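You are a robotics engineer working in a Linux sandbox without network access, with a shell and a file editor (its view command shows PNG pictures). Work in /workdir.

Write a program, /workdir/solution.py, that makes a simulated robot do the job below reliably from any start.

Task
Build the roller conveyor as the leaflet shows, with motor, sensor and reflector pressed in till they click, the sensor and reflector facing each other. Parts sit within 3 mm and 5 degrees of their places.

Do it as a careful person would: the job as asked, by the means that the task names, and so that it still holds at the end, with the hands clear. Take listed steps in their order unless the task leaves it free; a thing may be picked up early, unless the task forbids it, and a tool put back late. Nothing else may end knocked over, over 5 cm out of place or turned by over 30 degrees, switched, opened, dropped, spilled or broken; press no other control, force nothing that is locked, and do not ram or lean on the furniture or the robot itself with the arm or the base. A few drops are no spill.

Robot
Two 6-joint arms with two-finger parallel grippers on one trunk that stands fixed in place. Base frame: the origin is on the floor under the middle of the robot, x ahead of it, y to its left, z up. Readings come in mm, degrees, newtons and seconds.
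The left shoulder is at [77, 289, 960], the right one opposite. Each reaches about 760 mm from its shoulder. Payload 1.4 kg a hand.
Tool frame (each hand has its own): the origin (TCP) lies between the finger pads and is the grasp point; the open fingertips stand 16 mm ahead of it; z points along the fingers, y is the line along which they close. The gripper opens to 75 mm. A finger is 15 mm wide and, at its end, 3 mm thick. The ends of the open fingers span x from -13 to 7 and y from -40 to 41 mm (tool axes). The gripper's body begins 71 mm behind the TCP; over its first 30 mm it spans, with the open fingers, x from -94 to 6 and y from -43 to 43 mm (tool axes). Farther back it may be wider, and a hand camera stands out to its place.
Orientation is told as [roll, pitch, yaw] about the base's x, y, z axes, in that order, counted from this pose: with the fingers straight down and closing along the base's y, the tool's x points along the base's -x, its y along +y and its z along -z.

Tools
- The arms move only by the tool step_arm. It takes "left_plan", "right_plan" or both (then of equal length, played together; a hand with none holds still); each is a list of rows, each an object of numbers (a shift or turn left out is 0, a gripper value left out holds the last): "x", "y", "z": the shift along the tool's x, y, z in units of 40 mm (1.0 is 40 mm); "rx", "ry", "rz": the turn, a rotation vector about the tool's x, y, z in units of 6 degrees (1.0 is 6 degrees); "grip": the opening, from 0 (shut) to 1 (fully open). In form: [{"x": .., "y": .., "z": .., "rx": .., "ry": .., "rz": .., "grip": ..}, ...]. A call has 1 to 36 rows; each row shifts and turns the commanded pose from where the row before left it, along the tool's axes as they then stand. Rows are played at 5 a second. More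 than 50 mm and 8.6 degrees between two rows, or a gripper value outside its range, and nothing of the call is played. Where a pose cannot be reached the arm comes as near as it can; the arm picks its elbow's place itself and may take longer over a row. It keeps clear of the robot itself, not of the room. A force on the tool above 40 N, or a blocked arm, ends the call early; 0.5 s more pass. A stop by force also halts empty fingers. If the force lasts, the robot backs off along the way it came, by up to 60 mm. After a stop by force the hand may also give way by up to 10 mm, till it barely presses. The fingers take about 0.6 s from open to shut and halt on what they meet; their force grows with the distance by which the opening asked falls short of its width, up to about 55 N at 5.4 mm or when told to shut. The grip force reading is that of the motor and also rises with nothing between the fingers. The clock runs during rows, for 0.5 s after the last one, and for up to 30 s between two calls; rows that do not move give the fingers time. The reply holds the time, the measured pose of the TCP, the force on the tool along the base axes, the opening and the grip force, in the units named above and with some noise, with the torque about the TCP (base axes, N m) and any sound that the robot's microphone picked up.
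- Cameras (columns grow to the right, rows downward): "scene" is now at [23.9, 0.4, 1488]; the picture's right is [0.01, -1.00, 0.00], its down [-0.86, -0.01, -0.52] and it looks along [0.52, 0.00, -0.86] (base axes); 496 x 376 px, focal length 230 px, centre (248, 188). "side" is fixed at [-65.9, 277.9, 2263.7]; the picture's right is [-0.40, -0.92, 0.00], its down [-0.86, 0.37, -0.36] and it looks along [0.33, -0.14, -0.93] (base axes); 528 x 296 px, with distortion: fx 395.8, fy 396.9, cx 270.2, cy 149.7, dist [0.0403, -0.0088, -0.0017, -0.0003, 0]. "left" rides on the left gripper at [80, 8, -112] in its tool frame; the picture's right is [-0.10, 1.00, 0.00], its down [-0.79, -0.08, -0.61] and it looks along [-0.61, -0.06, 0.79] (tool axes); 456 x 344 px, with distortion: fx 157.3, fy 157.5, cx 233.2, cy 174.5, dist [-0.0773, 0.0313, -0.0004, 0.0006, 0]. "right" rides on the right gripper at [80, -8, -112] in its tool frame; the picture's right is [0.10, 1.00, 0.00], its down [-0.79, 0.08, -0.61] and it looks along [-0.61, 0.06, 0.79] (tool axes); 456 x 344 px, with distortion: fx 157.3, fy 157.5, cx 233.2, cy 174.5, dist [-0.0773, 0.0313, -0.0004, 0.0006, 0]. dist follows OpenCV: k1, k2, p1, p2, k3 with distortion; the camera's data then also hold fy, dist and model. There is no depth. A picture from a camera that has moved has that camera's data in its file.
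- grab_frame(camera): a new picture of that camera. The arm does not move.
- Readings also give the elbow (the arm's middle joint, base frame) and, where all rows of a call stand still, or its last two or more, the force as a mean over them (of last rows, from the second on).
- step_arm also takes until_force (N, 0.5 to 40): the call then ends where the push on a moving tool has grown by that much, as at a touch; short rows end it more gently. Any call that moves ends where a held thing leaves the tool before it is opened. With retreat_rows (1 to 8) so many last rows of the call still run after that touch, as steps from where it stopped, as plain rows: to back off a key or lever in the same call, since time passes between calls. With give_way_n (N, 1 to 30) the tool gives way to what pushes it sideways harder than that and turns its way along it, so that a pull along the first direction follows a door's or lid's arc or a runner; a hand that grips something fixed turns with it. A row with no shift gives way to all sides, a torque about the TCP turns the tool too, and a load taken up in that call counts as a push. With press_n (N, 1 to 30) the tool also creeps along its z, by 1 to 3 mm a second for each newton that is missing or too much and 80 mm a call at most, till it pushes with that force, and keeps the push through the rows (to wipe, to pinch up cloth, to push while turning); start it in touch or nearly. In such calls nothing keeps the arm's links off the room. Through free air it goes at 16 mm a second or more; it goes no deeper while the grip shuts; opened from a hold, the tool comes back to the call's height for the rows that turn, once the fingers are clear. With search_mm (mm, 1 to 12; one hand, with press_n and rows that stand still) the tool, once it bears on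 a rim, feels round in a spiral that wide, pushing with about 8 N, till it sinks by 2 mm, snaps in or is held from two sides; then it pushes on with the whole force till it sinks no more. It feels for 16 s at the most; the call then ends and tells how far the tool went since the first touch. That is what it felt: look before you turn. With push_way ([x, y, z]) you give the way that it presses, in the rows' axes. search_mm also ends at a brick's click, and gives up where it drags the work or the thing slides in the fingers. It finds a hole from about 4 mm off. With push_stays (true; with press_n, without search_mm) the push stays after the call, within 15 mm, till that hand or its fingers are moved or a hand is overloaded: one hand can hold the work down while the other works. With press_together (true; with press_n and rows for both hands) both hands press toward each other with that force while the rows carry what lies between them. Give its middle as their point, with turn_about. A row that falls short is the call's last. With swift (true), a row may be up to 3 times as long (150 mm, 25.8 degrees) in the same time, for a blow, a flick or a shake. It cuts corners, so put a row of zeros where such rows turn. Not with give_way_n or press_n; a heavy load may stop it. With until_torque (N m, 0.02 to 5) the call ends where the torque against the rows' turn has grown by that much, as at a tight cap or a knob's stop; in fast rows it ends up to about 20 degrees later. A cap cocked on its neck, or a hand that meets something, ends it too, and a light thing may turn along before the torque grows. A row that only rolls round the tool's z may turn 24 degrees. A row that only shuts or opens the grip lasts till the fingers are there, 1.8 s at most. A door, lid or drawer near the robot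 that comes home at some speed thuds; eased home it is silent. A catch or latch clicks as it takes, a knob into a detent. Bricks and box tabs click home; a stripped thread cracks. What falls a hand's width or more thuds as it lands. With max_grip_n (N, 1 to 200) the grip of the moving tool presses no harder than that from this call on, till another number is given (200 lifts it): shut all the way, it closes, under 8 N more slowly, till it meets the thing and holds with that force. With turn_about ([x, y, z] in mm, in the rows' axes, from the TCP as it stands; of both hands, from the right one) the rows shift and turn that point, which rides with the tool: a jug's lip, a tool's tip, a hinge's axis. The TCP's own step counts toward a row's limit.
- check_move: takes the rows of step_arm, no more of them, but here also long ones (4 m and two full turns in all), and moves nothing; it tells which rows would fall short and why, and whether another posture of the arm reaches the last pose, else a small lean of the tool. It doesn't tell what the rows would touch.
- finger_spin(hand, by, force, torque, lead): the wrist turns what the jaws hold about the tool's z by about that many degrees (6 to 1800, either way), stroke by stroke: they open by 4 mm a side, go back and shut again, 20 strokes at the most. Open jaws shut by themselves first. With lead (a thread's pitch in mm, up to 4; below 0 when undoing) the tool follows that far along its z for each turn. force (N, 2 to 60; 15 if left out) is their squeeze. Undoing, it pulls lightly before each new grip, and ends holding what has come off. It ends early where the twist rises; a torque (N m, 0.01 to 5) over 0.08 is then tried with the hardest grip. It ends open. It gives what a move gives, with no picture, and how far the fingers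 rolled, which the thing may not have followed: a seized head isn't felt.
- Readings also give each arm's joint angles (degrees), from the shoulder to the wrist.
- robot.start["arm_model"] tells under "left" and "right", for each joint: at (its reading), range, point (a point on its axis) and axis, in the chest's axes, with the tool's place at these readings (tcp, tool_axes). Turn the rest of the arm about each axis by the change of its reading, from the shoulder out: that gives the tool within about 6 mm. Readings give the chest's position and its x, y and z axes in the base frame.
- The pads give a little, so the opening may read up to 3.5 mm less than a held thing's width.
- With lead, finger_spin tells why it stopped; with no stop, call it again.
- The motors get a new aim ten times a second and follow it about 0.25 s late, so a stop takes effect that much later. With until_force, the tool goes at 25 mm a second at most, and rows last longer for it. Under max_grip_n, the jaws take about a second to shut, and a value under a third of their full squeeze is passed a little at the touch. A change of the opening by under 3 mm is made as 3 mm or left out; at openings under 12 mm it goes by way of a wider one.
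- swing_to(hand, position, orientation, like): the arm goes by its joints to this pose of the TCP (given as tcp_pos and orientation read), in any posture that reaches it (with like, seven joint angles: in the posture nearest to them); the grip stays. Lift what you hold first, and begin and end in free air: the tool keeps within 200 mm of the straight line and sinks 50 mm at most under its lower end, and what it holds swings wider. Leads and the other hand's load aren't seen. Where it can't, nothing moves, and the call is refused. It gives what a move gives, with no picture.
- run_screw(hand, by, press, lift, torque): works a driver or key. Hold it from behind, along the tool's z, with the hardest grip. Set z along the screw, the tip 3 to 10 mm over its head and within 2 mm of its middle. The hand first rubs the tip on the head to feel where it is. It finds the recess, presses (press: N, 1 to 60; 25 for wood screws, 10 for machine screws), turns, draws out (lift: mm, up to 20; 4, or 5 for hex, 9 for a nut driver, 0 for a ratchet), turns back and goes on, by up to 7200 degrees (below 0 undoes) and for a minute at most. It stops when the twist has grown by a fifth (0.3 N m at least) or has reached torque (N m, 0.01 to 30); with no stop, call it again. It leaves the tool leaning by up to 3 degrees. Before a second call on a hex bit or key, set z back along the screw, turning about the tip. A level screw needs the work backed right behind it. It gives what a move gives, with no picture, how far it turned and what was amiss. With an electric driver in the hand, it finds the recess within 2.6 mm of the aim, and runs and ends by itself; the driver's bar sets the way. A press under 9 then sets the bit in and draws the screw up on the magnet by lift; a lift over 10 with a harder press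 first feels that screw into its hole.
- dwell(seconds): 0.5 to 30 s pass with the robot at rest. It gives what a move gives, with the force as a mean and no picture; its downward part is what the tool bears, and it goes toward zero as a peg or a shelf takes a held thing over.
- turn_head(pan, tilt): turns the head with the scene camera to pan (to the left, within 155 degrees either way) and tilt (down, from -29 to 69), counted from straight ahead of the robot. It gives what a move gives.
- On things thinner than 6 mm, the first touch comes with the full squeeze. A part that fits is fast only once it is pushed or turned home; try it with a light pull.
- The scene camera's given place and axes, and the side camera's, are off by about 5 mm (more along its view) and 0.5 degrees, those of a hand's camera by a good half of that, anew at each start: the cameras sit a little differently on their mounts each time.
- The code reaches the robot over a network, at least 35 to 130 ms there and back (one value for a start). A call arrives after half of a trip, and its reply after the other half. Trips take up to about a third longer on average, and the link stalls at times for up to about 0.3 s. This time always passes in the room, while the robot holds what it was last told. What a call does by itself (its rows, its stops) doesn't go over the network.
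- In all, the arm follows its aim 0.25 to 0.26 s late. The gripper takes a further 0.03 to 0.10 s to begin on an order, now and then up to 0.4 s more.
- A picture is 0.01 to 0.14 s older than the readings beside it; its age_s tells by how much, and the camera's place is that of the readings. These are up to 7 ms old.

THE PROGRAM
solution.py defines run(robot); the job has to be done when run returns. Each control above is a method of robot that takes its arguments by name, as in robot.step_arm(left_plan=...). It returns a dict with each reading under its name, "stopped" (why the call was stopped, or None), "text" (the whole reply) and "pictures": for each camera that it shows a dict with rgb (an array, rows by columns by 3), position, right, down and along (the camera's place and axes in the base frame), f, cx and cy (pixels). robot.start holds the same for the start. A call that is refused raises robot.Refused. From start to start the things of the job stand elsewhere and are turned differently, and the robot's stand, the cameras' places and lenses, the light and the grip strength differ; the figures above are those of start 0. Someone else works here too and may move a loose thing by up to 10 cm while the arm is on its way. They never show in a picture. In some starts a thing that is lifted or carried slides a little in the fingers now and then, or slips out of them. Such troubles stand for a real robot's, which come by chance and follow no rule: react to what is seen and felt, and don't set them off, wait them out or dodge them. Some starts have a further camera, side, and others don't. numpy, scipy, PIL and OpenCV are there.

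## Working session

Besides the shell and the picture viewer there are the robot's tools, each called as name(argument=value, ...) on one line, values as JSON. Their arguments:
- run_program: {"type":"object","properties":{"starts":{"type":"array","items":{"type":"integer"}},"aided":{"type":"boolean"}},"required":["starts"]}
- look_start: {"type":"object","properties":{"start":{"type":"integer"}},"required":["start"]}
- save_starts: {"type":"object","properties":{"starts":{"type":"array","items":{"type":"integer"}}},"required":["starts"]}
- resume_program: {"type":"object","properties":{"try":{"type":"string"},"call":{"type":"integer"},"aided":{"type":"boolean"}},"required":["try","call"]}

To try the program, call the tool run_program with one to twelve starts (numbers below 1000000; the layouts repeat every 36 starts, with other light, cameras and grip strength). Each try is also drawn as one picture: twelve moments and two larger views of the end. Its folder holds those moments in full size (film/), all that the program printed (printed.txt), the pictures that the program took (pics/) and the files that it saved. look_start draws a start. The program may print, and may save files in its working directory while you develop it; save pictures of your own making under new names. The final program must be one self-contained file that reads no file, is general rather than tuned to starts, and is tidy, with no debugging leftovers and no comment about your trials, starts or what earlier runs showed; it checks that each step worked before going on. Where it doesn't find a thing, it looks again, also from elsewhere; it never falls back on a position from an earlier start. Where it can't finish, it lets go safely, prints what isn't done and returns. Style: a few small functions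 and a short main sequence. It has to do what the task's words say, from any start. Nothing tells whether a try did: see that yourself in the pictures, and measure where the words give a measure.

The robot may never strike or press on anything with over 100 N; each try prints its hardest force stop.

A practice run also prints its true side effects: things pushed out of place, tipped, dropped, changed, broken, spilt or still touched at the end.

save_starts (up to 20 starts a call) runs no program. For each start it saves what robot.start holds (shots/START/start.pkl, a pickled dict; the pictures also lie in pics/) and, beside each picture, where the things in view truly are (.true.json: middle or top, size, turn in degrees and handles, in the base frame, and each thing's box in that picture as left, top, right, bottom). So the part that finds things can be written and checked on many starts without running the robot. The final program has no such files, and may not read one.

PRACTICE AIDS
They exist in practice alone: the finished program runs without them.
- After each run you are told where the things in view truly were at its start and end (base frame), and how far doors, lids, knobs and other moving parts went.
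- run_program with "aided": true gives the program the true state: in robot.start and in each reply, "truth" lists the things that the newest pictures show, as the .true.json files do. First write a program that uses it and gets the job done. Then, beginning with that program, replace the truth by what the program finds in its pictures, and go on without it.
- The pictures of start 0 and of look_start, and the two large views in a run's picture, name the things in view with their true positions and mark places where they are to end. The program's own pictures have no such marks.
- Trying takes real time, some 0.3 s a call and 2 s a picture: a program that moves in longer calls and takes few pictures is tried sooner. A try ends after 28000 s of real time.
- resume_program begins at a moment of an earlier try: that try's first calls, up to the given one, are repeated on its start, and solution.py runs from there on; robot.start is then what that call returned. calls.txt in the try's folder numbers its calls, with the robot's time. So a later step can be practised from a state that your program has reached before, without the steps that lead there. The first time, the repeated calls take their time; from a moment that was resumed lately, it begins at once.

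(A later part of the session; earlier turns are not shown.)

```bash
cd /workdir; cat src/p6_hand.py src/p7_find.py
```

```text
# ---------------------------------------------------------------- an arm with its camera

def finger_edges(opening):
    """Points on the fingers' outlines, in the tool's frame."""
    rows = []
    for a, b, count in (((4.9, 2.9, 16), (5.3, 7.7, -11.3), 6), ((5.3, 7.7, -11.3), (5.4, 22.9, -48), 10),
                        ((-12.2, -0.14, 8.8), (-49, 1.9, -32), 12)):
        for side in (1, -1):
            ends = (np.array([a, b]) + [0, opening / 2, 0]) * [1, side, 1]
            step = (ends[1] - ends[0]) / count
            rows += [np.r_[ends[0] + (k + 0.5) * step, step / norm(step), norm(step), 1] for k in range(count)]
    rows = np.array(rows)
    return Edges(rows[:, :3], rows[:, 3:6], rows[:, 6], rows[:, 7])


class Arm(Drive):
    """An arm whose readings are corrected by what its camera has seen. Poses and joints here are the true ones."""

    def __init__(self, robot, side):
        super().__init__(robot, side)
        self.chain = Chain(robot.start, side)
        self.mount = inv(self.model.pose(self.q)) @ camera_pose(robot.start['pictures'][side])
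        self.errors = np.zeros(24)    # joint offsets, their sag under the arm's weight, camera's and base's misplacement
        self.table = None            # the table's colour to this camera
        self.load = None             # the thing in the hand, and its pose in the tool's frame

    def true_joints(self, q, errors=None):
        errors = self.errors if errors is None else errors
        weight = self.model.levers(q, (self.model.pose(q) @ shift(-40, 0, -90))[..., :3, 3])[..., 2]
        return q + errors[:6] + errors[6:12] * weight / 400

    def camera(self, q, errors=None):
        errors = self.errors if errors is None else errors
        base = self.model.place @ twist(errors[18:]) @ inv(self.model.place)
        return base @ self.model.pose(self.true_joints(q, errors)) @ twist(errors[12:18]) @ self.mount

    def as_read(self, joints):
        q = joints - self.errors[:6]
        return q + joints - self.true_joints(q)

    @property
    def joints(self):
        return self.true_joints(self.q)

    @property
    def pose(self):
        return self.chain.pose(self.joints)

    def look(self):
        """A view from the hand's camera, with the hand masked out."""
        view = View(self.robot.grab_frame(camera=self.side)['pictures'][self.side])
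        q = self.model.solve(view.pose @ inv(self.mount))
        self.q = q if np.abs(q - self.q).max() < 3 else self.q
        view.q, view.opening, view.pose = self.q, self.width, self.camera(self.q)
        for side in (1, -1):
            finger = [(x, side * (self.width / 2 + y), z) for z, back, thick in [(16, -6, 3)] + FINGER[3:] + [(-58, -94, 26)]
                      for x in (back, 5.5) for y in (0, thick)]
            view.outline(apply(self.pose, np.array(finger)), view.mask, grow=1)
        view.outline(apply(self.pose, box('black', (-94, 8), 46, (-101, -55)).corners), view.mask)
        return view

    def glide(self, poses, opening=None, free=True):
        """Move the tool through these poses."""
        path = self.chain.solve(np.array(poses))
        if np.isnan(path).any():
            raise Trouble(f'the {self.side} arm does not reach')
        self.follow(self.as_read(np.array(paced([self.joints, *path], 3))), opening, free)

    def miss(self, goal, point):
        """The twist, about a point, that is still wanting to a pose."""
        return untwist(shift(*-point) @ goal @ inv(self.pose) @ shift(*point))

    def nudge(self, goal, point, arms=(60, 60, 80), free=True):
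        """Bring the tool near a pose, as judged at a point, with those joints that are worth their scatter."""
        scale = np.array([1, 1, 0.5, *arms])
        levers, miss = (self.chain.levers(self.joints, point) * scale).T * np.pi / 180, self.miss(goal, point) * scale
        options = []
        for used in np.array(list(itertools.product((0, 1), repeat=6))[1:]):
            step = np.linalg.lstsq(levers * used, miss, rcond=None)[0]
            options.append((norm(levers @ step - miss) ** 2 + norm(levers * used * 0.1) ** 2, step))
        self.follow(paced([self.q, self.q + min(options, key=lambda option: option[0])[1]], 3), free=free)

    def settle(self, goal, point, within, arms=(60, 60, 80), tries=5):
        """Nudge the tool till it is near enough to a pose."""
        for _ in range(tries):
            if norm(self.miss(goal, point) * [1, 1, 0.5, *np.multiply(arms, 0.7)]) > within:
                self.nudge(goal, point, arms)

    def rise(self, height, opening=None):
        path = self.raised(self.joints, self.pose[2, 3] + height)
        self.follow(self.as_read(np.array(paced(path, 3))), opening)

    def raised(self, joints, height):
        """Postures that lift the tool straight up to a height, drawn in as far as the arm's length asks."""
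        T, path = self.chain.pose(joints), [joints]
        inward = self.chain.base[:2] - T[:2, 3]
        pulls = np.outer(np.arange(0, 200, 3), inward / norm(inward)).T
        for rise in np.linspace(0, height - T[2, 3], max(0, int(np.ceil((height - T[2, 3]) / 35))) + 1)[1:]:
            options = self.chain.solve(shift(*pulls, rise) @ T)
            path += list(options[options[:, 2] > min(joints[2], -60)][:1])
        return path

    def tucked(self, joints):
        T = shift(*self.chain.base[:2], 0) @ turn('z', joints[0]) @ flat(340, 0, TABLE + 250, joints[5] * -1) @ DOWN
        return self.chain.solve(T)

    def route(self, goal, things):
        """The lowest way to these joints on which the arm and its load keep clear of all things."""
        options = [(height, ()) for height in (0, 90, 140, 190, 250)] + [(250, tucks) for tucks in ((0,), (1,), (0, 1))]
        best = -np.inf, None
        for height, tucks in options:
            up, down = self.raised(self.joints, TABLE + height), self.raised(goal, TABLE + height)[::-1]
            corners = [up[-1]] + [self.tucked((self.joints, goal)[i]) for i in tucks] + [down[0]]
            across = np.concatenate([np.linspace(a, b, int(np.abs(b - a).max() / 1.5) + 2)
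                                     for a, b in zip(corners, corners[1:])])
            room = clearance(arm_balls(self.chain, across, np.full(len(across), self.width + 4)), things)
            if self.load:
                room = np.minimum(room, clearance(moved(self.chain.pose(across) @ self.load[1], self.load[0].kind.balls), things))
            if room.min() > best[0]:
                best = room.min(), paced(up, 5) + paced(corners) + paced(down, 5)
            if room.min() > 35:
                break
        if best[0] < 0:
            raise Trouble(f'no clear way for the {self.side} arm')
        return best[1]

    def travel(self, pose, things, opening=None):
        goal = self.chain.solve(pose)
        if np.isnan(goal).any():
            raise Trouble(f'the {self.side} arm does not reach')
        self.follow(self.as_read(np.array(self.route(goal, things))), opening)

    def rest_pose(self):
        side = np.sign(self.chain.base[1])
        return flat(200, 560 * side, 980, 60 * side) @ DOWN


def viewpoint(arm, target, distance, things, swivel=0, slant=20, safety=25):
    """A clear and easy tool pose from which the camera sees a point beyond the fingertips, and its cost."""
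    heading = np.degrees(np.arctan2(*(target - arm.chain.base)[1::-1]))
    yaw, pitch, aim, scale = (v.ravel() for v in np.meshgrid(range(-90, 91, 15), range(-48, 33, 8), (2, 12, 22), (1, 1.2, 1.5)))
    eye = shift(*arm.mount[:3, 3]) @ turn('y', -aim) @ shift(z=distance * scale)
    poses = shift(*target) @ turn('z', heading + yaw) @ turn('y', pitch) @ DOWN @ shift(*-eye[:, :3, 3].T)
    cost = ((aim - pitch - slant) / 15) ** 2 + ((yaw - swivel) / 35) ** 2 + ((aim - 14) / 15) ** 2 + 10 * (scale - 1)
    cost += strain(arm.chain, arm.chain.solve(poses))
    some = np.argsort(cost)[:300]
    cost = cost[some] + effort(arm.chain, poses[some], 75, things, safety)
    sight = np.linspace(target, (poses[some] @ arm.mount)[:, :3, 3], 16, axis=1)[:, 2:]
    tall = [t for t in things if norm(t.middle - target) > 1]
    cost += np.clip(20 - clearance(np.dstack([sight, np.zeros(sight.shape[:2])]), tall, 0), 0, 25) / 3
    return poses[some[cost.argmin()]], cost.min()


# ---------------------------------------------------------------- calibration on the bed

ERROR_MEANS = np.r_[np.zeros(7), -0.25, -0.2, -0.6, -1.2, np.zeros(9), -3, 0, -0.014, 0]
ERROR_SPREADS = np.r_[1.5, 0.8, 0.8, 2.5, 2.5, 2.5, 0.01, 0.2, 0.25, 0.3, 0.8, 0.01,
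                      3, 3, 3, 0.004, 0.004, 0.004, 11, 9, 3, 0.006, 0.006, 1e-4]

Sighting = namedtuple('Sighting', 'q relative root')     # joints as read, the bed from the camera, and its weight


def root_of(information):
    return np.linalg.cholesky(information + 1e-9 * np.eye(6)).T


def sight_bed(view, bed, others):
    """Where the camera sees the bed, when the arm may still be some degrees off."""
    leeway, eye, fits = (15, 15, 15, 4, 4, 4), view.pose, []
    for a, b in sorted(itertools.product(range(-9, 10, 3), repeat=2), key=norm):
        view.pose = eye @ turn('x', a) @ turn('y', b)
        found = fit([view], [bed], bed.pose, leeway, COARSE, others)
        fits.append((found.quality * found.size, inv(found.motion) @ view.pose))
        if found.quality > 0.65 and found.size > 100:
            break
    view.pose = max(fits, key=lambda f: f[0])[1]
    found = fit([view], [bed], bed.pose, leeway, FINE, others)
    view.pose = inv(found.motion) @ view.pose
    return Sighting(view.q, inv(view.pose) @ bed.pose, root_of(found.information)) if found.quality > 0.55 else None


def sight_fingers(arm, views):
    """How the camera sits on the hand, from the fingers' outlines: a twist and its weight."""
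    views = [copy.copy(view) for view in views]
    for view in views:
        view.pose = arm.mount
    found = fit(views, [], np.eye(4), (2, 2, 3, 0.25, 0.25, 0.25), COARSE[2:] + FINE[3:],
                edges=[finger_edges(view.opening) for view in views])
    return untwist(inv(found.motion)), root_of(found.information) * np.sqrt(3 / len(views))


def calibrate(arm, sightings, fingers, bed):
    """Set the arm's errors so that it puts the bed where that is, from every viewpoint."""
    def misfit(errors):
        cameras = arm.camera(np.array([s.q for s in sightings]), errors)
        rows = [0.5 * s.root @ untwist(inv(camera @ s.relative) @ bed.pose) for s, camera in zip(sightings, cameras)]
        return np.concatenate(rows + [fingers[1] @ (errors[12:18] - fingers[0]), (errors - ERROR_MEANS) / ERROR_SPREADS])

    slopes = np.array([misfit(arm.errors + step) for step in np.diag(ERROR_SPREADS) / 100] - misfit(arm.errors)).T * 100
    for _ in range(8):
        rest = misfit(arm.errors)
        pull = slopes.T / np.sqrt(1 + (rest / 2) ** 2)
        arm.errors = arm.errors - ERROR_SPREADS * np.linalg.solve(pull @ slopes, pull @ rest)
    arm.chain.place = arm.model.place @ twist(arm.errors[18:])


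BED_VIEWS = [(360, 0, 20), (300, 60, 40), (300, -60, 40), (270, 70, 0), (270, -70, 0), (250, 0, 45), (250, 0, -5),
             (230, 90, 22), (230, -90, 22)]      # distance, swivel and slant


def learn_arm(arm, bed, things):
    """Look at the bed from all sides and calibrate the arm."""
    views, sightings = [], []
    for distance, swivel, slant in BED_VIEWS:
        pose, cost = viewpoint(arm, bed.middle, distance, things, swivel, slant, 20 if len(sightings) > 1 else 50)
        if np.isfinite(cost):
            arm.travel(pose, things)
            views.append(arm.look())
            sighting = sight_bed(views[-1], bed, [t for t in things if t is not bed])
            if sighting:
                sightings.append(sighting)
                calibrate(arm, sightings, sight_fingers(arm, views), bed)
    if len(sightings) < 4:
        raise Trouble(f'the {arm.side} camera does not find the bed')
    arm.table = table_colour(views)



# ---------------------------------------------------------------- finding things on the table

COLOURS = {      # lightness and its spread, redness and greenness (all as against the table's), and how telling it is
    'table': (0, 0.1, 0, 0, 0), 'paper': (0.05, 0.2, -0.05, -0.01, 1), 'steel': (-0.4, 0.4, -0.04, -0.008, 0.5),
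    'slate': (-0.7, 0.2, -0.09, -0.02, 3), 'black': (-1.4, 0.4, -0.05, -0.015, 0.8), 'wood': (-0.45, 0.3, 0.11, -0.01, 1),
    'yellow': (-0.35, 0.45, 0.28, 0.09, 1), 'red': (-0.9, 0.45, 0.35, -0.15, 1.5), 'orange': (-0.7, 0.45, 0.39, -0.07, 1.5),
    'green': (-0.7, 0.4, -0.14, 0.22, 3), 'blue': (-0.7, 0.45, -0.32, -0.09, 1.5)}
HOLDERS = CRADLE, STAND
WORK_AREA = np.array([(150, -620), (800, 680)])


def grid(area, step, z):
    x, y = np.meshgrid(*[np.arange(low, high, step) for low, high in area.T], indexing='ij')
    return np.dstack([x, y, 0 * x + z])


def table_colour(views):
    points = grid(WORK_AREA + [(80, 150), (-200, -150)], 20, TABLE).reshape(-1, 3)
    return np.median(np.concatenate([sample(v.rgb, v.pixels(points[unhidden(v, points, [])])) for v in views]), 0)


def likeness(rgb, colour):
    """How like a colour these pixels are, from 0 to 1; they are given in units of the table's colour."""
    light, spread, redness, greenness, _ = COLOURS[colour]
    r, g, b = np.moveaxis(rgb, -1, 0)
    total, hue = r + g + b + 0.15, complex(redness, greenness)
    off = ((r - b + 1j * (g - (r + b) / 2)) / total - hue) * np.exp(-1j * np.angle(hue))
    along, across = off.real / (0.014 + 0.3 * abs(hue)), off.imag / (0.012 + 0.07 * abs(hue))
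    return np.exp(-0.5 * (((np.log(total / 3.15) - light) / spread) ** 2 + along ** 2 + across ** 2))


def balance(view, table):
    """Give a view its colours in units of the table's, with broad light and shade evened out."""
    rgb = np.float32(view.rgb / table)
    grey = rgb.mean(2) + 1e-3
    bare = likeness(rgb / grey[..., None], 'table') * view.mask * np.minimum(grey, 1) ** 4
    shade = cv2.blur(bare * grey + 0.01, (41, 41)) / cv2.blur(bare + 0.01, (41, 41))
    view.tones = rgb / shade[..., None]


def evidence(view, pixels, feature):
    """For a colour: 1 where it shows, -1 on the bare table, else 0. For 'edge': the doubled direction of slopes."""
    if feature == 'edge':
        dx, dy = np.gradient(np.log(sample(view.light, pixels) @ np.ones(3, np.float32) + 12))
        return (dx + 1j * dy) ** 2 / (dx * dx + dy * dy + 0.01)
    rgb = sample(view.tones, pixels)
    return np.log((likeness(rgb, feature) + 0.05) / (likeness(rgb, 'table') + 0.05)) / 3


def table_rim(view):
    """Points all round the table's top."""
    points = grid(WORK_AREA + [(-50, -150), (250, 150)], 6, TABLE)
    bare = np.uint8(likeness(sample(view.tones, view.pixels(points)), 'table') > 0.03)
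    _, labels, stats, _ = cv2.connectedComponentsWithStats(cv2.erode(bare, np.ones((3, 3))))
    hull = cv2.convexHull(np.float32(points[labels == 1 + stats[1:, 4].argmax(), :2]))[:, 0]
    rim = np.linspace(hull, np.roll(hull, -1, 0), 20, axis=1).reshape(-1, 2)
    return np.c_[rim, np.full(len(rim), TABLE)]


def rivals(kind, things):
    """The things with which this kind cannot share a place: parts may lie on the wooden holders."""
    return [t for t in things if t.kind not in HOLDERS or kind in HOLDERS]


def unexplained(view, rim, things):
    """A mask of the pixels on the table that none of these things accounts for."""
    mask = cv2.fillPoly(0 * view.mask, [np.int32(view.pixels(rim))], 1) & view.mask
    for thing in things:
        for solid in thing.kind.shape.solids:
            corners = apply(thing.pose, solid.corners)
            if apply(inv(view.pose), corners)[:, 2].min() > 10:
                view.outline(corners, mask, grow=1)
    return mask


def probes(shape, rest):
    """Rows of a point, the feature to look for there, and its weight."""
    def some(rows, count):
        return rows[np.random.default_rng(0).permutation(len(rows))[:count]]

    rows, shares = [], {c: COLOURS[c][4] for c in shape.colours}
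    for colour, share in shares.items():
        points = some(shape.patches[shape.colours == colour, :3], 48 // len(shares))
        rows += [(point, colour, share / sum(shares.values()) / len(points)) for point in apply(rest, points)]
    edges = np.c_[apply(rest, shape.points), shape.tangents @ rest[:3, :3].T]
    edges = some(edges[np.abs(edges[:, 5]) < 0.1], 50)
    return rows + [(e[:3], 'edge', -complex(e[3], -e[4]) ** 2 * 1.2 / len(edges)) for e in edges]


def layer(views, masks, points, features):
    """Maps of the views' mean evidence for some features on a level grid of points."""
    maps, count = dict.fromkeys(features, 0), 1
    for view, mask in zip(views, masks):
        pixels = view.pixels(points)
        count += sample(view.mask, pixels, cv2.INTER_NEAREST)
        for feature in features:
            maps[feature] += sample(mask, pixels, cv2.INTER_NEAREST) * evidence(view, pixels, feature)
    return {f: np.complex64(m / count) for f, m in maps.items()}


def proposals(views, kind, area, rim, things, count):
    """Try a kind of thing in every resting pose within an area; return the likeliest distinct poses."""
    radius, span = kind.shape.radius, 40 if kind is LEAFLET else 90 if kind.half_turn else 180
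    step = max(4, radius / 28)
    margin = int(1.5 * norm(kind.shape.corners[:, :2], axis=1).max() / step) + int(kind.shape.corners.max() / step)
    spots, wide = grid(area, step, TABLE), grid(area + np.array([[-margin], [margin + 1]]) * step, step, TABLE)
    masks, found = [unexplained(view, rim, rivals(kind, things)) for view in views], []
    for rest in kind.rests:
        points, features, weights = (np.array(column) for column in zip(*probes(kind.shape, rest)))
        levels = np.round(points[:, 2] / (1.5 * step)) * 1.5 * step
        layers = {z: layer(views, masks, wide + [0, 0, z + 3], set(features[levels == z])) for z in set(levels)}
        for yaw in np.arange(-span, span, min(12, 80 * step / radius)):
            cells = np.round(apply(turn('z', yaw), points)[:, :2] / step).astype(int) + margin
            turned = np.complex64(weights * np.exp(-2j * np.radians(yaw) * (features == 'edge')))
            total = sum(layers[z][feature][i:i + spots.shape[0], j:j + spots.shape[1]] * weight
                        for (i, j), z, feature, weight in zip(cells, levels, features, turned)).real.copy()
            peaks = np.flatnonzero(total == cv2.dilate(total, np.ones((5, 5))))
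            found += [(total.flat[i], flat(*spots.reshape(-1, 3)[i], yaw) @ rest)
                      for i in peaks[np.argsort(-total.flat[peaks])[:4]]]
    chosen = []
    for _, pose in sorted(found, key=lambda f: -f[0]):
        if len(chosen) < count and all(distance(kind, pose, other) > 3 * step + 0.15 * radius for other in chosen):
            chosen.append(pose)
    return chosen


def distance(kind, A, B):
    """How far the corners of a thing move between two poses."""
    corners = kind.shape.corners
    return min(norm(apply(A @ turn('z', 180 * half), corners) - apply(B, corners), axis=1).max()
               for half in {0, kind.half_turn})


def rested(kind, pose, things):
    """The nearest pose in which a thing lies flat, on the table or on a wooden holder."""
    rest = min(kind.rests, key=lambda r: norm(r[2, :3] - pose[2, :3]))
    level = flat(0, 0, 0, yaw_of(pose @ inv(rest))) @ rest
    middle = apply(pose, kind.shape.middle[None])
    held = any(t.kind in HOLDERS and t.kind.shape.holds(apply(inv(t.pose), middle) * [1, 1, 0] + [0, 0, 1])[0]
               for t in things)
    return shift(*(middle - apply(level, kind.shape.middle[None]))[0, :2], TABLE + 8 * held) @ level


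def colour_support(view, thing, others):
    """The mean evidence for a thing's colours where a view shows its faces."""
    shape, support = thing.kind.shape, {}
    points, normals = apply(thing.pose, shape.patches[:, :3]), shape.patches[:, 3:6] @ thing.pose[:3, :3].T
    areas = np.maximum(((view.pose[:3, 3] - points) * normals).sum(1), 0) * shape.patches[:, 6]
    areas *= unhidden(view, points, [thing, *others])
    for colour in shape.colours:
        some = shape.colours == colour
        if colour not in support:
            support[colour] = evidence(view, view.pixels(points[some]), colour) @ areas[some] / (areas[some].sum() + 1e-9)
    return np.average([0.35, *support.values()], weights=[0.7] + [COLOURS[colour][4] for colour in support]) - 0.35


def examine(view, kind, pose, others):
    """Fit a resting thing to a view from about this pose; return it with a score from about 0 to 2."""
    thing = Thing(kind, rested(kind, pose, others))
    found = fit([view], [thing], shift(*thing.middle), (6, 6, 1.5, 0.5, 0.5, 500 / kind.shape.radius), COARSE[2:8], others)
    thing.pose = found.motion @ thing.pose
    crowded = clearance(moved(thing.pose, kind.balls), rivals(kind, others), 0) < -6
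    edges = visible_edges(view, [thing], others)
    shown = np.sqrt(edges.lengths @ edges.sizes / (kind.shape.lengths @ np.where(kind.shape.smooth, 0.1, 0.45)))
    return thing, (found.quality + colour_support(view, thing, others)) * shown - crowded


def judge(views, kind, pose, others):
    """Examine a pose in the three views that show it best."""
    points = apply(pose, kind.shape.points[::8])
    worth = np.array([unhidden(v, points, others).mean() * v.f[0] / norm(v.pose[:3, 3] - pose[:3, 3]) for v in views]) ** 2
    best = np.argsort(-worth)[:3]
    things, scores = zip(*[examine(views[i], kind, pose, others) for i in best])
    return things[np.argmax(scores * worth[best] ** 0.2)], np.average(scores, weights=worth[best] + 1e-9)


def find(views, kind, area, rim, others, count=4):
    """The best match for a kind of thing within an area, and its score."""
    found = [judge(views, kind, pose, others) for pose in proposals(views, kind, area, rim, others, count)]
    best = max(found, key=lambda f: f[1])
    return max([best] + [judge(views, kind, best[0].pose @ twin, others) for twin in kind.twins], key=lambda f: f[1])
```

```bash
cd /workdir; cat src/p8_cell.py src/p9_work.py dev/harness.py dev/build.py
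```

```text
# ---------------------------------------------------------------- keeping track of the table

STOCK = {BED: 1, LEAFLET: 1, RAIL: 2, CRADLE: 1, STAND: 1, STOP: 1, SENSOR: 1, REFLECTOR: 1, FRAME: 2, ROLLER: 4,
         DRIVE_ROLLER: 1, MOTOR: 1}


class Cell:
    """The arms, and all that is known to lie on the table."""

    def __init__(self, robot):
        self.robot, self.rim = robot, None
        self.arms = [Arm(robot, side) for side in ('left', 'right')]
        self.things = [Thing(MOUNT, shift(z=820))]

    @property
    def chains(self):
        return [arm.chain for arm in self.arms]

    @property
    def bed(self):
        return next(t for t in self.things if t.kind is BED)

    @property
    def assembly(self):
        return [t for t in self.things if t.kind is BED or t.fitted]

    def besides(self, *things):
        return [t for t in self.things if t not in things]

    def lacking(self):
        return [kind for kind, count in STOCK.items() if sum(t.kind is kind for t in self.things) < count]

    def use(self, arm=None):
        """Park every arm but this one."""
        for other in self.arms:
            if other is not arm and gap(other.pose, other.rest_pose())[0] > 40:
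                other.travel(other.rest_pose(), self.things)
        return arm

    def look(self, arm):
        view = arm.look()
        balance(view, arm.table)
        return view

    def look_at(self, arm, target, distance, swivel=0):
        """A view of a point, or None if the arm has no way to get one."""
        pose, cost = viewpoint(arm, target, distance, self.things, swivel)
        if np.isfinite(cost):
            self.use(arm).travel(pose, self.things, 75)
            return self.look(arm)

    def overview(self, pan=0):
        self.use()
        self.robot.turn_head(pan=pan, tilt=60)
        view = View(self.robot.grab_frame(camera='scene')['pictures']['scene'])
        balance(view, table_colour([view]))
        self.rim = table_rim(view) if self.rim is None else self.rim
        return view

    def gather(self, views, demands):
        """Add the lacking things that the views show, the clearest first."""
        for demand, kind in itertools.product(demands, STOCK):
            while kind in self.lacking():
                thing, score = find(views, kind, WORK_AREA, self.rim, self.things)
                note('find', kind.name, demand, score, thing.middle, truth=thing)  #dbg
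                if score < demand:
                    break
                self.things.append(thing)

    def blind_spots(self, views):
        """Points over the free table, the one that the views have shown least first."""
        points = grid(WORK_AREA + [(40, 80), (-60, -80)], 15, TABLE + 15).reshape(-1, 3)
        points = points[clearance(np.c_[points, np.zeros(len(points))][:, None], rivals(ROLLER, self.things), 0) > 10]
        seen = sum(unhidden(v, points, self.things) * (v.f[0] / norm(points - v.pose[:3, 3], axis=1)) ** 2 for v in views)
        near = np.exp(-(norm(points[:, None, :2] - points[None, :, :2], axis=2) / 30) ** 2)
        return points[np.argsort(-near @ (1 / (seen + 0.03)))]

    def complete(self):
        """Search the table, from ever new viewpoints, till no thing is lacking."""
        if not self.lacking():
            return
        views, tried = [self.overview()], []
        self.gather(views, (0.8, 0.65))
        while self.lacking() and len(tried) < 16:
            spot = next(p for p in self.blind_spots(views) if all(norm(p - other) > 90 for other in tried))
            tried.append(spot)
            view = self.look_at(self.arms[int(spot[1] < 0)], spot, 290, (0, 45, -45)[len(tried) % 3])
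            note('spot', spot, view is not None)  #dbg
            if view:
                views.append(view)
                self.gather([views[0], view], (0.7, 0.55))
        if set(self.lacking()) - set(HOLDERS):
            raise Trouble('not found: ' + ', '.join(kind.name for kind in self.lacking()))

    def refresh(self, view, part):
        """Measure a part and its neighbours anew. Those that have gone are looked for nearby, else count as lacking."""
        def nearness(thing):
            return norm(thing.middle - part.middle) - thing.kind.shape.radius

        for thing in sorted(self.besides(*self.assembly), key=lambda t: t is not part):
            kind, others = thing.kind, self.besides(thing)
            shown = unhidden(view, apply(thing.pose, kind.shape.points[::4]), others).mean()
            if thing is not part and (kind in (MOUNT, LEAFLET) or nearness(thing) > 130 or shown < 0.7):
                continue
            found, score = examine(view, kind, thing.pose, others)
            if thing is part:
                twins = [examine(view, kind, found.pose @ twin, others) for twin in kind.twins]
                note('twins', score, [t[1] for t in twins])  #dbg
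                found, score = max([(found, score)] + twins, key=lambda f: f[1])
            if score < 0.6:
                area = thing.middle[:2] + np.array([[-130], [130]])
                found, score = max((found, score), find([view], kind, area, self.rim, others), key=lambda f: f[1])
            note('refresh', kind.name, shown, score, distance(kind, thing.pose, found.pose), truth=found)  #dbg
            if score > 0.4:
                thing.pose = found.pose
            else:
                self.things.remove(thing)


def get_to_know(cell):
    """Find the things from above, calibrate both arms on the bed, and search for what is still lacking."""
    for arm in cell.arms:
        arm.swing(arm.model.solve(arm.rest_pose()))
    for pan in (0, 15, -15):
        if set(cell.lacking()) & {BED, LEAFLET, SENSOR, REFLECTOR}:
            cell.gather([cell.overview(pan)], (0.8, 0.65))
    if set(cell.lacking()) & {BED, LEAFLET}:
        raise Trouble('the bed and the leaflet are not both in sight')
    for arm in cell.arms:
        learn_arm(cell.use(arm), cell.bed, cell.things)
    cell.complete()


# ---------------------------------------------------------------- handling the parts

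Step = namedtuple('Step', 'kind seat entry play clicks')     # entry: how far above its seat a part begins to go in
STEPS = ([Step(MOTOR, flat(-80, 0, 10, 90), 4.6, 0.7, True)]
         + [Step(FRAME, flat(0, y, 10, yaw), 14, 0.9, False) for y, yaw in ((46, 0), (-46, 180))]
         + [Step(ROLLER if x > -80 else DRIVE_ROLLER, flat(x, 0, 55.2, 90), 16, 1.2, False) for x in SLOTS]
         + [Step(RAIL, flat(0, y, 68.8, 0), 11, 0.7, False) for y in (46, -46)]
         + [Step(STOP, flat(106, 0, 38.7, 90), 30, 0.8, False),
            Step(SENSOR, flat(40, -88, 10, 90), 12.2, 0.45, True), Step(REFLECTOR, flat(40, 88, 10, -90), 12.2, 0.45, True)])


def seats_of(cell, step):
    """The poses in which a part is at home. Those that rest on the frames follow the frames' play."""
    seat = cell.bed.pose @ step.seat
    carriers = [t for t in cell.assembly if t.kind is FRAME and step.seat[2, 3] > 10 and gap(t.seat, seat)[0] < 100
                and abs((inv(t.seat) @ seat)[1, 3]) < 50]
    if carriers:
        seat = seat @ twist(np.mean([untwist(inv(seat) @ t.pose @ inv(t.seat) @ seat) for t in carriers], 0) * [1, 1, 0, 0, 0, 1])
    rolls = LEANS if step.kind in (ROLLER, DRIVE_ROLLER) else [0]
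    return np.array([seat @ turn('z', 180 * half) @ turn('x', roll) for half in {0, step.kind.half_turn} for roll in rolls])


def hover_over(arm, tool, least, opening, things):
    """Travel to the lowest pose over this one that leaves room all round."""
    path = np.array(arm.raised(arm.chain.solve(shift(z=least) @ tool), tool[2, 3] + 160))
    room = clearance(arm_balls(arm.chain, path, np.full(len(path), opening)), things)
    if np.isnan(path).any():
        raise Trouble(f'the {arm.side} arm does not reach')
    arm.travel(arm.chain.pose(path[np.minimum(room, 12).argmax()]), things, None if arm.load else opening)


def choose(cell, step):
    """Take a close look at the handiest part for a step, and plan how to grasp it."""
    seats = seats_of(cell, step)
    seated = put_costs(cell.chains, step.kind, seats, cell.things).min(0)
    parts = [t for t in cell.things if t.kind is step.kind and not t.fitted]
    takes = [best_take(cell.chains, t, np.minimum(seated, REGRASP + 3), cell.besides(t)) for t in parts]
    part, take = min(zip(parts, takes), key=lambda pair: pair[1].cost)
    for arm in cell.arms[::-1] if take.arm else cell.arms:
        view = cell.look_at(arm, part.middle, 170 + part.kind.shape.radius / 2)
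        if view:
            cell.refresh(view, part)
            break
    if set(cell.lacking()) - set(HOLDERS):
        raise Trouble('something has been moved')
    take = plan_take(cell.chains, part, seats, cell.besides(part))
    note('take', part.kind.name, take.cost, take.arm, take.grasp, take.opening)  #dbg
    if take.tool is None:
        raise Trouble(f'no way to grasp the {part.kind.name}')
    return part, take


def pick(cell, part, take):
    """Close in on a part, looking as the hand comes down, then grasp and lift it."""
    arm, kind, planned = cell.use(cell.arms[take.arm]), part.kind, inv(part.pose) @ take.tool
    hover_over(arm, take.tool, 55, take.opening, cell.things)
    for height in (32, 0, None):
        view = cell.look(arm)
        found = fit([view], [part], shift(*part.middle), (4, 4, 3, 1, 1, 4), COARSE[2:], cell.besides(part))
        note('close', height, found.quality, found.size, untwist(shift(*-part.middle) @ found.motion @ shift(*part.middle)))  #dbg
        if found.quality < 0.3:
            raise Trouble(f'the {kind.name} is not where it was')
        part.pose = found.motion @ part.pose
        tool = part.pose @ planned
        if height is not None:
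            arm.glide(shift(z=np.linspace(arm.pose[2, 3] - tool[2, 3], height, 4)[1:]) @ tool)
        arm.settle(shift(z=height or 0) @ tool, tool[:3, 3], 2 if height is None else 1.6, (30, 30, 30))
    arm.grip(0)
    note('gripped', arm.width, kind.widths[take.grasp], arm.miss(tool, tool[:3, 3]))  #dbg
    if not -5 < arm.width - kind.widths[take.grasp] < 2:
        raise Trouble(f'the {kind.name} is not in the fingers as it should be')
    cell.things.remove(part)
    arm.load = part, twist(untwist(inv(arm.pose) @ tool) * [1, 0, 1, 0, 1, 0]) @ inv(kind.grips[take.grasp])
    arm.rise(45)
    sight_load(arm, cell.look(arm), (3, 0.6, 3, 1, 6, 1))
    return arm


def sight_load(arm, view, leeway=(1, 0.3, 1, 0.4, 2, 0.4), others=()):
    """Measure how the part sits in the fingers."""
    part, grip = arm.load
    part.pose = arm.pose @ grip
    found = fit([view], [part], arm.pose @ shift(z=PAD), leeway, COARSE[2:] + FINE[-1:], others)
    note('load', found.quality, found.size, untwist(inv(arm.pose) @ found.motion @ arm.pose), arm.width, view=(view, [Thing(part.kind, found.motion @ part.pose)]))  #dbg
    if found.quality < 0.3:
        raise Trouble(f'the {part.kind.name} does not show in the fingers')
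    part.pose = found.motion @ part.pose
    arm.load = part, inv(arm.pose) @ part.pose


def let_go(cell, arm):
    part, arm.load = arm.load[0], None
    cell.things.append(part)
    arm.relax()
    arm.grip(opened(arm.width + 1.5, 4))
    arm.rise(50)


def set_down(cell, arm, place):
    """Lower the held part onto the table till it touches, and let go."""
    part = arm.load[0]
    hover_over(arm, place @ inv(arm.load[1]), 35, arm.width, cell.things)
    sight_load(arm, cell.look(arm))
    tool = place @ inv(arm.load[1])
    arm.glide(shift(z=np.linspace(arm.pose[2, 3] - tool[2, 3], 6, 4)[1:]) @ tool)
    arm.settle(shift(z=5) @ tool, tool[:3, 3], 2)
    for depth in (2, 6, 10):
        arm.glide([shift(z=-depth) @ tool], free=False)
        note('down', depth, arm.miss(tool, tool[:3, 3]))  #dbg
        if arm.pose[2, 3] > tool[2, 3] - depth + 3:
            break
    part.pose = rested(part.kind, place, [])
    let_go(cell, arm)


def sight_seat(cell, arm, seat):
    """The tool pose that puts the held part on its seat, from one picture of both."""
    view, assembly = cell.look(arm), cell.assembly
    sight_load(arm, view, others=assembly)
    found = fit([view], assembly, seat, (3, 3, 3, 1, 1, 1), COARSE[2:] + FINE[-1:], [arm.load[0], *cell.besides(*assembly)])
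    note('bed', found.quality, found.size, untwist(inv(seat) @ found.motion @ seat), view=(view, [arm.load[0]] + [Thing(t.kind, found.motion @ t.pose) for t in assembly]))  #dbg
    if found.quality < 0.35:
        raise Trouble('the bed is not where it was')
    return found.motion @ seat @ inv(arm.load[1])


def insert(cell, arm, step, seat):
    """Lower the held part into its seat. Where it lands on a rim, lift it and try again a little aside."""
    part = arm.load[0]
    levers = np.maximum(np.abs(apply(seat, part.kind.shape.corners) - seat[:3, 3]).max(0) * 0.6, 25)[[2, 2, 0]]
    levers = (30, 30, max(25, 0.65 * part.kind.shape.corners[:, 0].max()))
    hover_over(arm, seat @ inv(arm.load[1]), step.entry + 25, arm.width, cell.things)
    tool = sight_seat(cell, arm, seat)
    arm.glide(shift(z=np.linspace(arm.pose[2, 3] - tool[2, 3], step.entry + 9, 4)[1:]) @ tool)
    for attempt in range(14):
        for height in (6, 2.5) if attempt == 0 else (2.5,):
            aside = apply(turn('z', 137 * attempt), np.array([[0.3 * np.sqrt(max(attempt - 2, 0)), 0, 0]]))[0]
            tool = shift(*aside) @ sight_seat(cell, arm, seat)
            point = (arm.pose @ arm.load[1])[:3, 3]
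            arm.settle(shift(z=step.entry + height) @ tool, point, step.play + 0.1 * height, levers)
        note('aimed', attempt, arm.miss(shift(z=step.entry) @ tool, point))  #dbg
        arm.glide([shift(z=step.entry - 5) @ tool], free=False)
        note('lowered', arm.miss(shift(z=step.entry) @ tool, point))  #dbg
        if arm.pose[2, 3] - tool[2, 3] < step.entry - 2.2:
            arm.glide([shift(z=-4) @ tool], free=False)
            note('home', arm.miss(tool, point))  #dbg
            if arm.pose[2, 3] - tool[2, 3] < 1.5 + 2 * step.clicks:
                return
        arm.glide([shift(z=step.entry + 3) @ tool], free=False)
    raise Trouble(f'the {part.kind.name} does not go in')


def press_home(arm):
    """Press on the held part, harder and harder, till it clicks."""
    for force in (10, 18, 25, 32):
        arm.push(force, (arm.pose @ arm.load[1])[:3, 3])
        note('press', force, arm.pose[2, 3], arm.reply[arm.side + '_force'], arm.reply['text'][-150:])  #dbg
        if 'click' in arm.reply['text']:
            return
    raise Trouble(f'the {arm.load[0].kind.name} does not click')


def check(cell, arm, part, seat):
    """Measure a part against the bed, and count it as fitted if it is at home."""
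    view, assembly = cell.look(arm), cell.assembly
    view.pose = inv(fit([view], assembly, seat, (3, 3, 3, 1, 1, 1), COARSE[2:], cell.besides(*assembly)).motion) @ view.pose
    part.pose = seat
    found = fit([view], [part], seat, (1.5, 1.5, 1.5, 1, 1, 1), COARSE[2:], cell.besides(part))
    part.pose, part.seat = found.motion @ seat, seat
    part.fitted = found.quality > 0.35 and distance(part.kind, part.pose, seat) < 3
    note('check', part.fitted, found.quality, found.size, untwist(inv(seat) @ part.pose), view=(view, [part] + assembly))  #dbg


def deliver(cell, arm, step):
    """Take the held part to its seat, or to a place on the table from which a better grasp leads there."""
    part, seats = arm.load[0], seats_of(cell, step)
    tool, opening = inv(arm.load[1]), opened(arm.width, 4)
    direct = effort(arm.chain, seats @ tool, opening, cell.things, 0)
    if direct.min() > REGRASP:
        seated = put_costs(cell.chains, part.kind, seats, cell.things).min(0)
        places, onward, _ = detours(cell.chains, part, seated, cell.things)
        indirect = onward + effort(arm.chain, places @ tool, opening, cell.things, 0)
        note('detour', direct.min(), indirect.min())  #dbg
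        if indirect.min() < direct.min():
            return set_down(cell, arm, places[indirect.argmin()])
    if np.isinf(direct.min()):
        raise Trouble(f'no way to put the {part.kind.name} down')
    insert(cell, arm, step, seats[direct.argmin()])
    if step.clicks:
        press_home(arm)
    let_go(cell, arm)
    check(cell, arm, part, seats[direct.argmin()])


def recover(cell):
    """After a mishap: get the hands up, and keep in them only what is really there."""
    for arm in cell.arms:
        if arm.pose[2, 3] < TABLE + 130:
            arm.relax()
            if not arm.load and arm.width < 70:
                arm.grip(opened(arm.width, 5))
            arm.rise(60)
        if arm.load and arm.width < 1.5:
            arm.load = None


def install(cell, step):
    goal = len(cell.assembly) + 1
    for _ in range(10):
        try:
            arm = next((arm for arm in cell.arms if arm.load), None)
            if not arm:
                cell.complete()
                arm = pick(cell, *choose(cell, step))
            deliver(cell, arm, step)
        except Trouble as trouble:
            print('trying again:', trouble)
            note('TROUBLE', trouble)  #dbg
            recover(cell)
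        if len(cell.assembly) == goal:
            return
    raise Trouble(f'the {step.kind.name} is not in its place')


def run(robot):
    cell = Cell(robot)
    try:
        get_to_know(cell)
        for step in STEPS:
            install(cell, step)
        print('the conveyor is built')
    except Trouble as trouble:
        print('not finished:', trouble)
    cell.use()
import os; os.environ['OMP_NUM_THREADS']=os.environ['OPENBLAS_NUM_THREADS']='1'
import pickle,time,core,traceback,copyreg
from aid import *
from draw import draw
from PIL import Image
KN={k.name:k for k in vars(core).values() if isinstance(k,Kind)}
def kind_named(n): return KN[n]
copyreg.pickle(Kind,lambda k:(kind_named,(k.name,)))
class Rec:
    def __init__(s,r,n=0): s.r=r; s.start=r.start; s.Refused=r.Refused; s.n=n; s.t=0; s.truth=[]; s.pic=None
    def __reduce__(s): return (str,('robot',))
    def __getattr__(s,k):
        def f(**a):
            r=getattr(s.r,k)(**a); s.n+=1; s.t=r.get('time_s',s.t)
            if k=='grab_frame': s.truth=r.get('truth') or []
            x=r['text']
            if r['stopped'] or 'sound' in x.lower() or 'click' in x or 'thud' in x: core.note('EVENT',k,r['stopped'],[l for l in x.splitlines() if not l.startswith(('left_','right_','chest','head','time'))])
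            return r
        return f
def fmt(a):
    if isinstance(a,np.ndarray):
        if a.shape==(6,): a=np.r_[a[:3],np.degrees(a[3:])]
        return '['+' '.join(f'{v:.1f}' for v in a.ravel())+']'
    if isinstance(a,(float,np.floating)): return f'{a:.2f}'
    if isinstance(a,list): return '['+' '.join(map(fmt,a))+']'
    return str(a)
def setup(robot,n=0):
    R=Rec(robot,n); f=open('notes.txt','w'); os.makedirs('ov',exist_ok=True); os.makedirs('dump',exist_ok=True)
    def note(*a,truth=None,view=None,dump=None):
        s=' '.join(map(fmt,a))
        if truth is not None:
            C=[t for t in things_of(R.truth) if t.kind is truth.kind]
            if C: s+=' off '+fmt(min((truth.middle-t.middle for t in C),key=norm))
        if view is not None:
            try: Image.fromarray(draw(view[0],view[1],s=2,crop=False)[::-1,::-1]).save(f'ov/{R.n:04d}_{a[0]}.jpg',quality=88)
            except Exception as e: s+=f' (draw {e})'
            v=copy.copy(view[0]); v.light=v.tones=None; v.rgb=None
            pickle.dump((v,view[1],dump,R.truth),open(f'dump/{R.n:04d}_{a[0]}.pkl','wb'))
        print(R.n,f'{R.t:.0f}s',s,file=f,flush=True)
    core.note=note; return R
def job(robot,resume=None,upto=13):
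    if resume:
        cell,first,n=pickle.load(open(resume,'rb')); R=setup(robot,n); cell.robot=R
        for a in cell.arms: a.robot=R
    else: R=setup(robot); cell=Cell(R); first=-1
    try:
        for i in range(first,upto):
            if i<0: get_to_know(cell); continue
            pickle.dump((cell,i,R.n),open(f'step{i}.pkl','wb')); core.note('STEP',i,STEPS[i].kind.name)
            install(cell,STEPS[i])
        print('built',round(time.process_time()))
    except Trouble as t: print('not finished:',t)
    cell.use()
import glob,sys
src=''.join(open(f).read() for f in sorted(glob.glob('/workdir/src/p*.py')))
open('/workdir/dev/core.py','w').write(src+'\n\ndef note(*a,**k): pass\n')
open('/workdir/dev/final.py','w').write(''.join(l for l in src.splitlines(True) if not l.rstrip().endswith('#dbg')))
```

```bash
cd /workdir/runs; ls 017_start24 017_start24/ov | head -80; cut -c1-330 017_start24/notes.txt
```

```text
017_start24:
calls.txt
dump
film
film.png
notes.txt
ov
pics
printed.txt
solution.py
step0.pkl

017_start24/ov:
0061_load.jpg
0063_bed.jpg
0063_load.jpg
0065_bed.jpg
0065_load.jpg
0067_bed.jpg
0067_load.jpg
0081_bed.jpg
0081_load.jpg
0083_bed.jpg
0083_load.jpg
0087_bed.jpg
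0087_load.jpg
0091_bed.jpg
0091_load.jpg
4 4s find bed 0.80 1.29 [518.6 194.6 752.8] off [1.6 -4.4 0.2]
4 4s find leaflet 0.80 0.99 [774.8 128.3 875.5]
4 4s find guide rail 0.80 1.16 [328.4 217.0 748.1] off [1.4 -6.0 0.1]
4 4s find guide rail 0.80 1.10 [341.3 421.1 748.1] off [1.3 -4.9 0.1]
4 4s find cradle 0.80 1.28 [379.2 -176.4 744.7]
4 4s find stand 0.80 1.13 [539.9 -159.5 744.1]
4 4s find end stop 0.80 1.00 [628.2 -270.3 769.9] off [3.2 -4.3 -0.1]
4 4s find sensor 0.80 0.99 [543.0 -128.1 799.8] off [4.0 -5.1 -0.2]
4 4s find reflector 0.80 0.94 [541.2 -193.0 799.7] off [6.2 -5.0 -0.3]
4 4s find side frame 0.80 0.98 [621.9 499.4 775.2] off [-2.1 -4.6 0.4]
4 4s find side frame 0.80 0.86 [446.0 495.6 774.6] off [1.0 -4.4 -0.2]
4 4s find steel roller 0.80 0.81 [470.2 -139.2 751.0] off [4.2 -4.2 -0.0]
4 4s find steel roller 0.80 0.74 [396.7 -264.3 759.0] off [5.7 -4.3 -0.0]
4 4s find drive roller 0.80 1.34 [329.5 40.7 751.2] off [1.5 -5.3 0.2]
4 4s find motor 0.80 0.39 [368.9 -258.1 761.9] off [-222.1 -274.1 4.9]
4 4s find steel roller 0.65 0.84 [287.0 47.9 750.9] off [3.0 -8.1 -0.1]
4 4s find steel roller 0.65 1.05 [712.2 -182.6 751.4] off [2.2 -3.6 0.4]
4 4s find steel roller 0.65 0.74 [396.7 -264.3 759.0] off [5.7 -4.3 -0.0]
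4 4s find motor 0.65 0.89 [594.5 11.7 757.0] off [3.5 -4.3 -0.0]
43 105s STEP 0 motor
47 120s twins 1.04 [0.66 0.67 0.60]
47 120s refresh motor 1.00 1.04 5.07 off [2.8 -8.0 -3.2]
47 120s refresh stand 0.72 1.04 4.86 off [0.5 -7.0 -0.9]
47 120s refresh sensor 1.00 0.80 8.32 off [1.5 -12.5 -1.7]
47 120s take motor 1.33 0 2 48.00
49 124s close 32 0.81 82.18 [0.6 1.3 -0.4 0.1 -0.2 0.3]
52 127s close 0 0.82 81.88 [0.6 0.1 1.2 -0.1 0.1 -0.1]
57 133s close None 0.78 82.43 [0.1 2.9 1.1 0.1 0.3 0.3]
59 135s gripped 27.30 28 [-0.6 1.0 1.3 -0.1 0.1 0.2]
61 137s load 0.76 55.43 [-0.3 -0.1 -0.2 0.0 1.0 -0.2] 27.30
63 144s load 0.64 55.34 [2.3 0.0 2.0 -0.0 0.5 -0.0] 27.30
63 144s bed 0.80 207.72 [-1.2 -0.2 -0.6 -0.3 0.2 0.2]
65 146s load 0.58 56.36 [0.3 0.0 0.3 -0.0 -0.8 0.0] 27.30
65 146s bed 0.75 196.51 [-1.4 -0.1 -0.7 -0.4 0.1 0.3]
67 147s load 0.55 57.51 [0.1 0.0 0.0 -0.1 -0.2 0.1] 27.30
67 147s bed 0.76 194.07 [-0.8 -0.0 -0.7 -0.4 -0.0 0.2]
72 153s aimed 0 [-0.1 0.1 -3.1 -0.5 0.5 0.3]
73 154s lowered [-0.8 0.2 2.6 -0.4 0.5 0.3]
74 156s home [-1.2 0.1 -1.5 -0.3 0.5 0.2]
75 158s press 10 776.26 [0.60 -0.10 12.80]  -110.0]
chest position: [-0.3, -0.2, 960.0]
chest axes: [[1.0, 0.0, 0.0002], [0.0, 1.0, 0.0001], [-0.0002, -0.0001, 1.0]]
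head pan, tilt: [0.1, 59.9]
76 160s press 18 771.35 [0.70 -0.10 18.00] st position: [-0.3, -0.2, 960.0]
chest axes: [[1.0, 0.0, 0.0002], [0.0, 1.0, 0.0002], [-0.0002, -0.0002, 1.0]]
head pan, tilt: [0.1, 59.9]
heard: snap
77 162s EVENT step_arm stopped in row 6 (left hand): the arm was blocked; the commanded pose is now the measured one [left joints allow a turn about the tool's z of: [130.0, -110.0] stops so far: 1 stopped in row 6 (left hand): the arm was blocked; the commanded pose is now the measured one]
77 162s TROUBLE the left arm was stopped: stopped in row 6 (left hand): the arm was blocked; the commanded pose is now the measured one
81 170s load 0.49 58.69 [-0.1 0.2 -0.5 0.0 1.1 0.3] 27.50
81 170s bed 0.36 263.66 [-5.2 1.4 2.3 2.2 -0.4 -2.0]
83 173s load 0.53 58.54 [-0.3 -0.0 0.3 0.0 0.8 0.2] 27.50
83 173s bed 0.33 227.04 [0.1 2.7 0.2 -0.4 0.1 -1.6]
83 173s TROUBLE the bed is not where it was
87 181s load 0.50 56.44 [0.3 0.2 0.1 0.0 0.3 0.1] 27.50
87 181s bed 0.22 241.02 [-1.7 -0.8 2.2 -2.0 -2.7 -0.2]
87 181s TROUBLE the bed is not where it was
91 188s load 0.45 57.61 [0.4 0.2 0.2 -0.0 -0.1 0.1] 27.80
91 188s bed 0.06 247.41 [0.8 0.3 2.3 0.2 0.1 0.1]
91 188s TROUBLE the bed is not where it was
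92 190s EVENT step_arm stopped in row 2 (left hand): the arm was blocked; the commanded pose is now the measured one [left joints allow a turn about the tool's z of: [130.0, -110.0] stops so far: 2 stopped in row 2 (left hand): the arm was blocked; the commanded pose is now the measured one]
```

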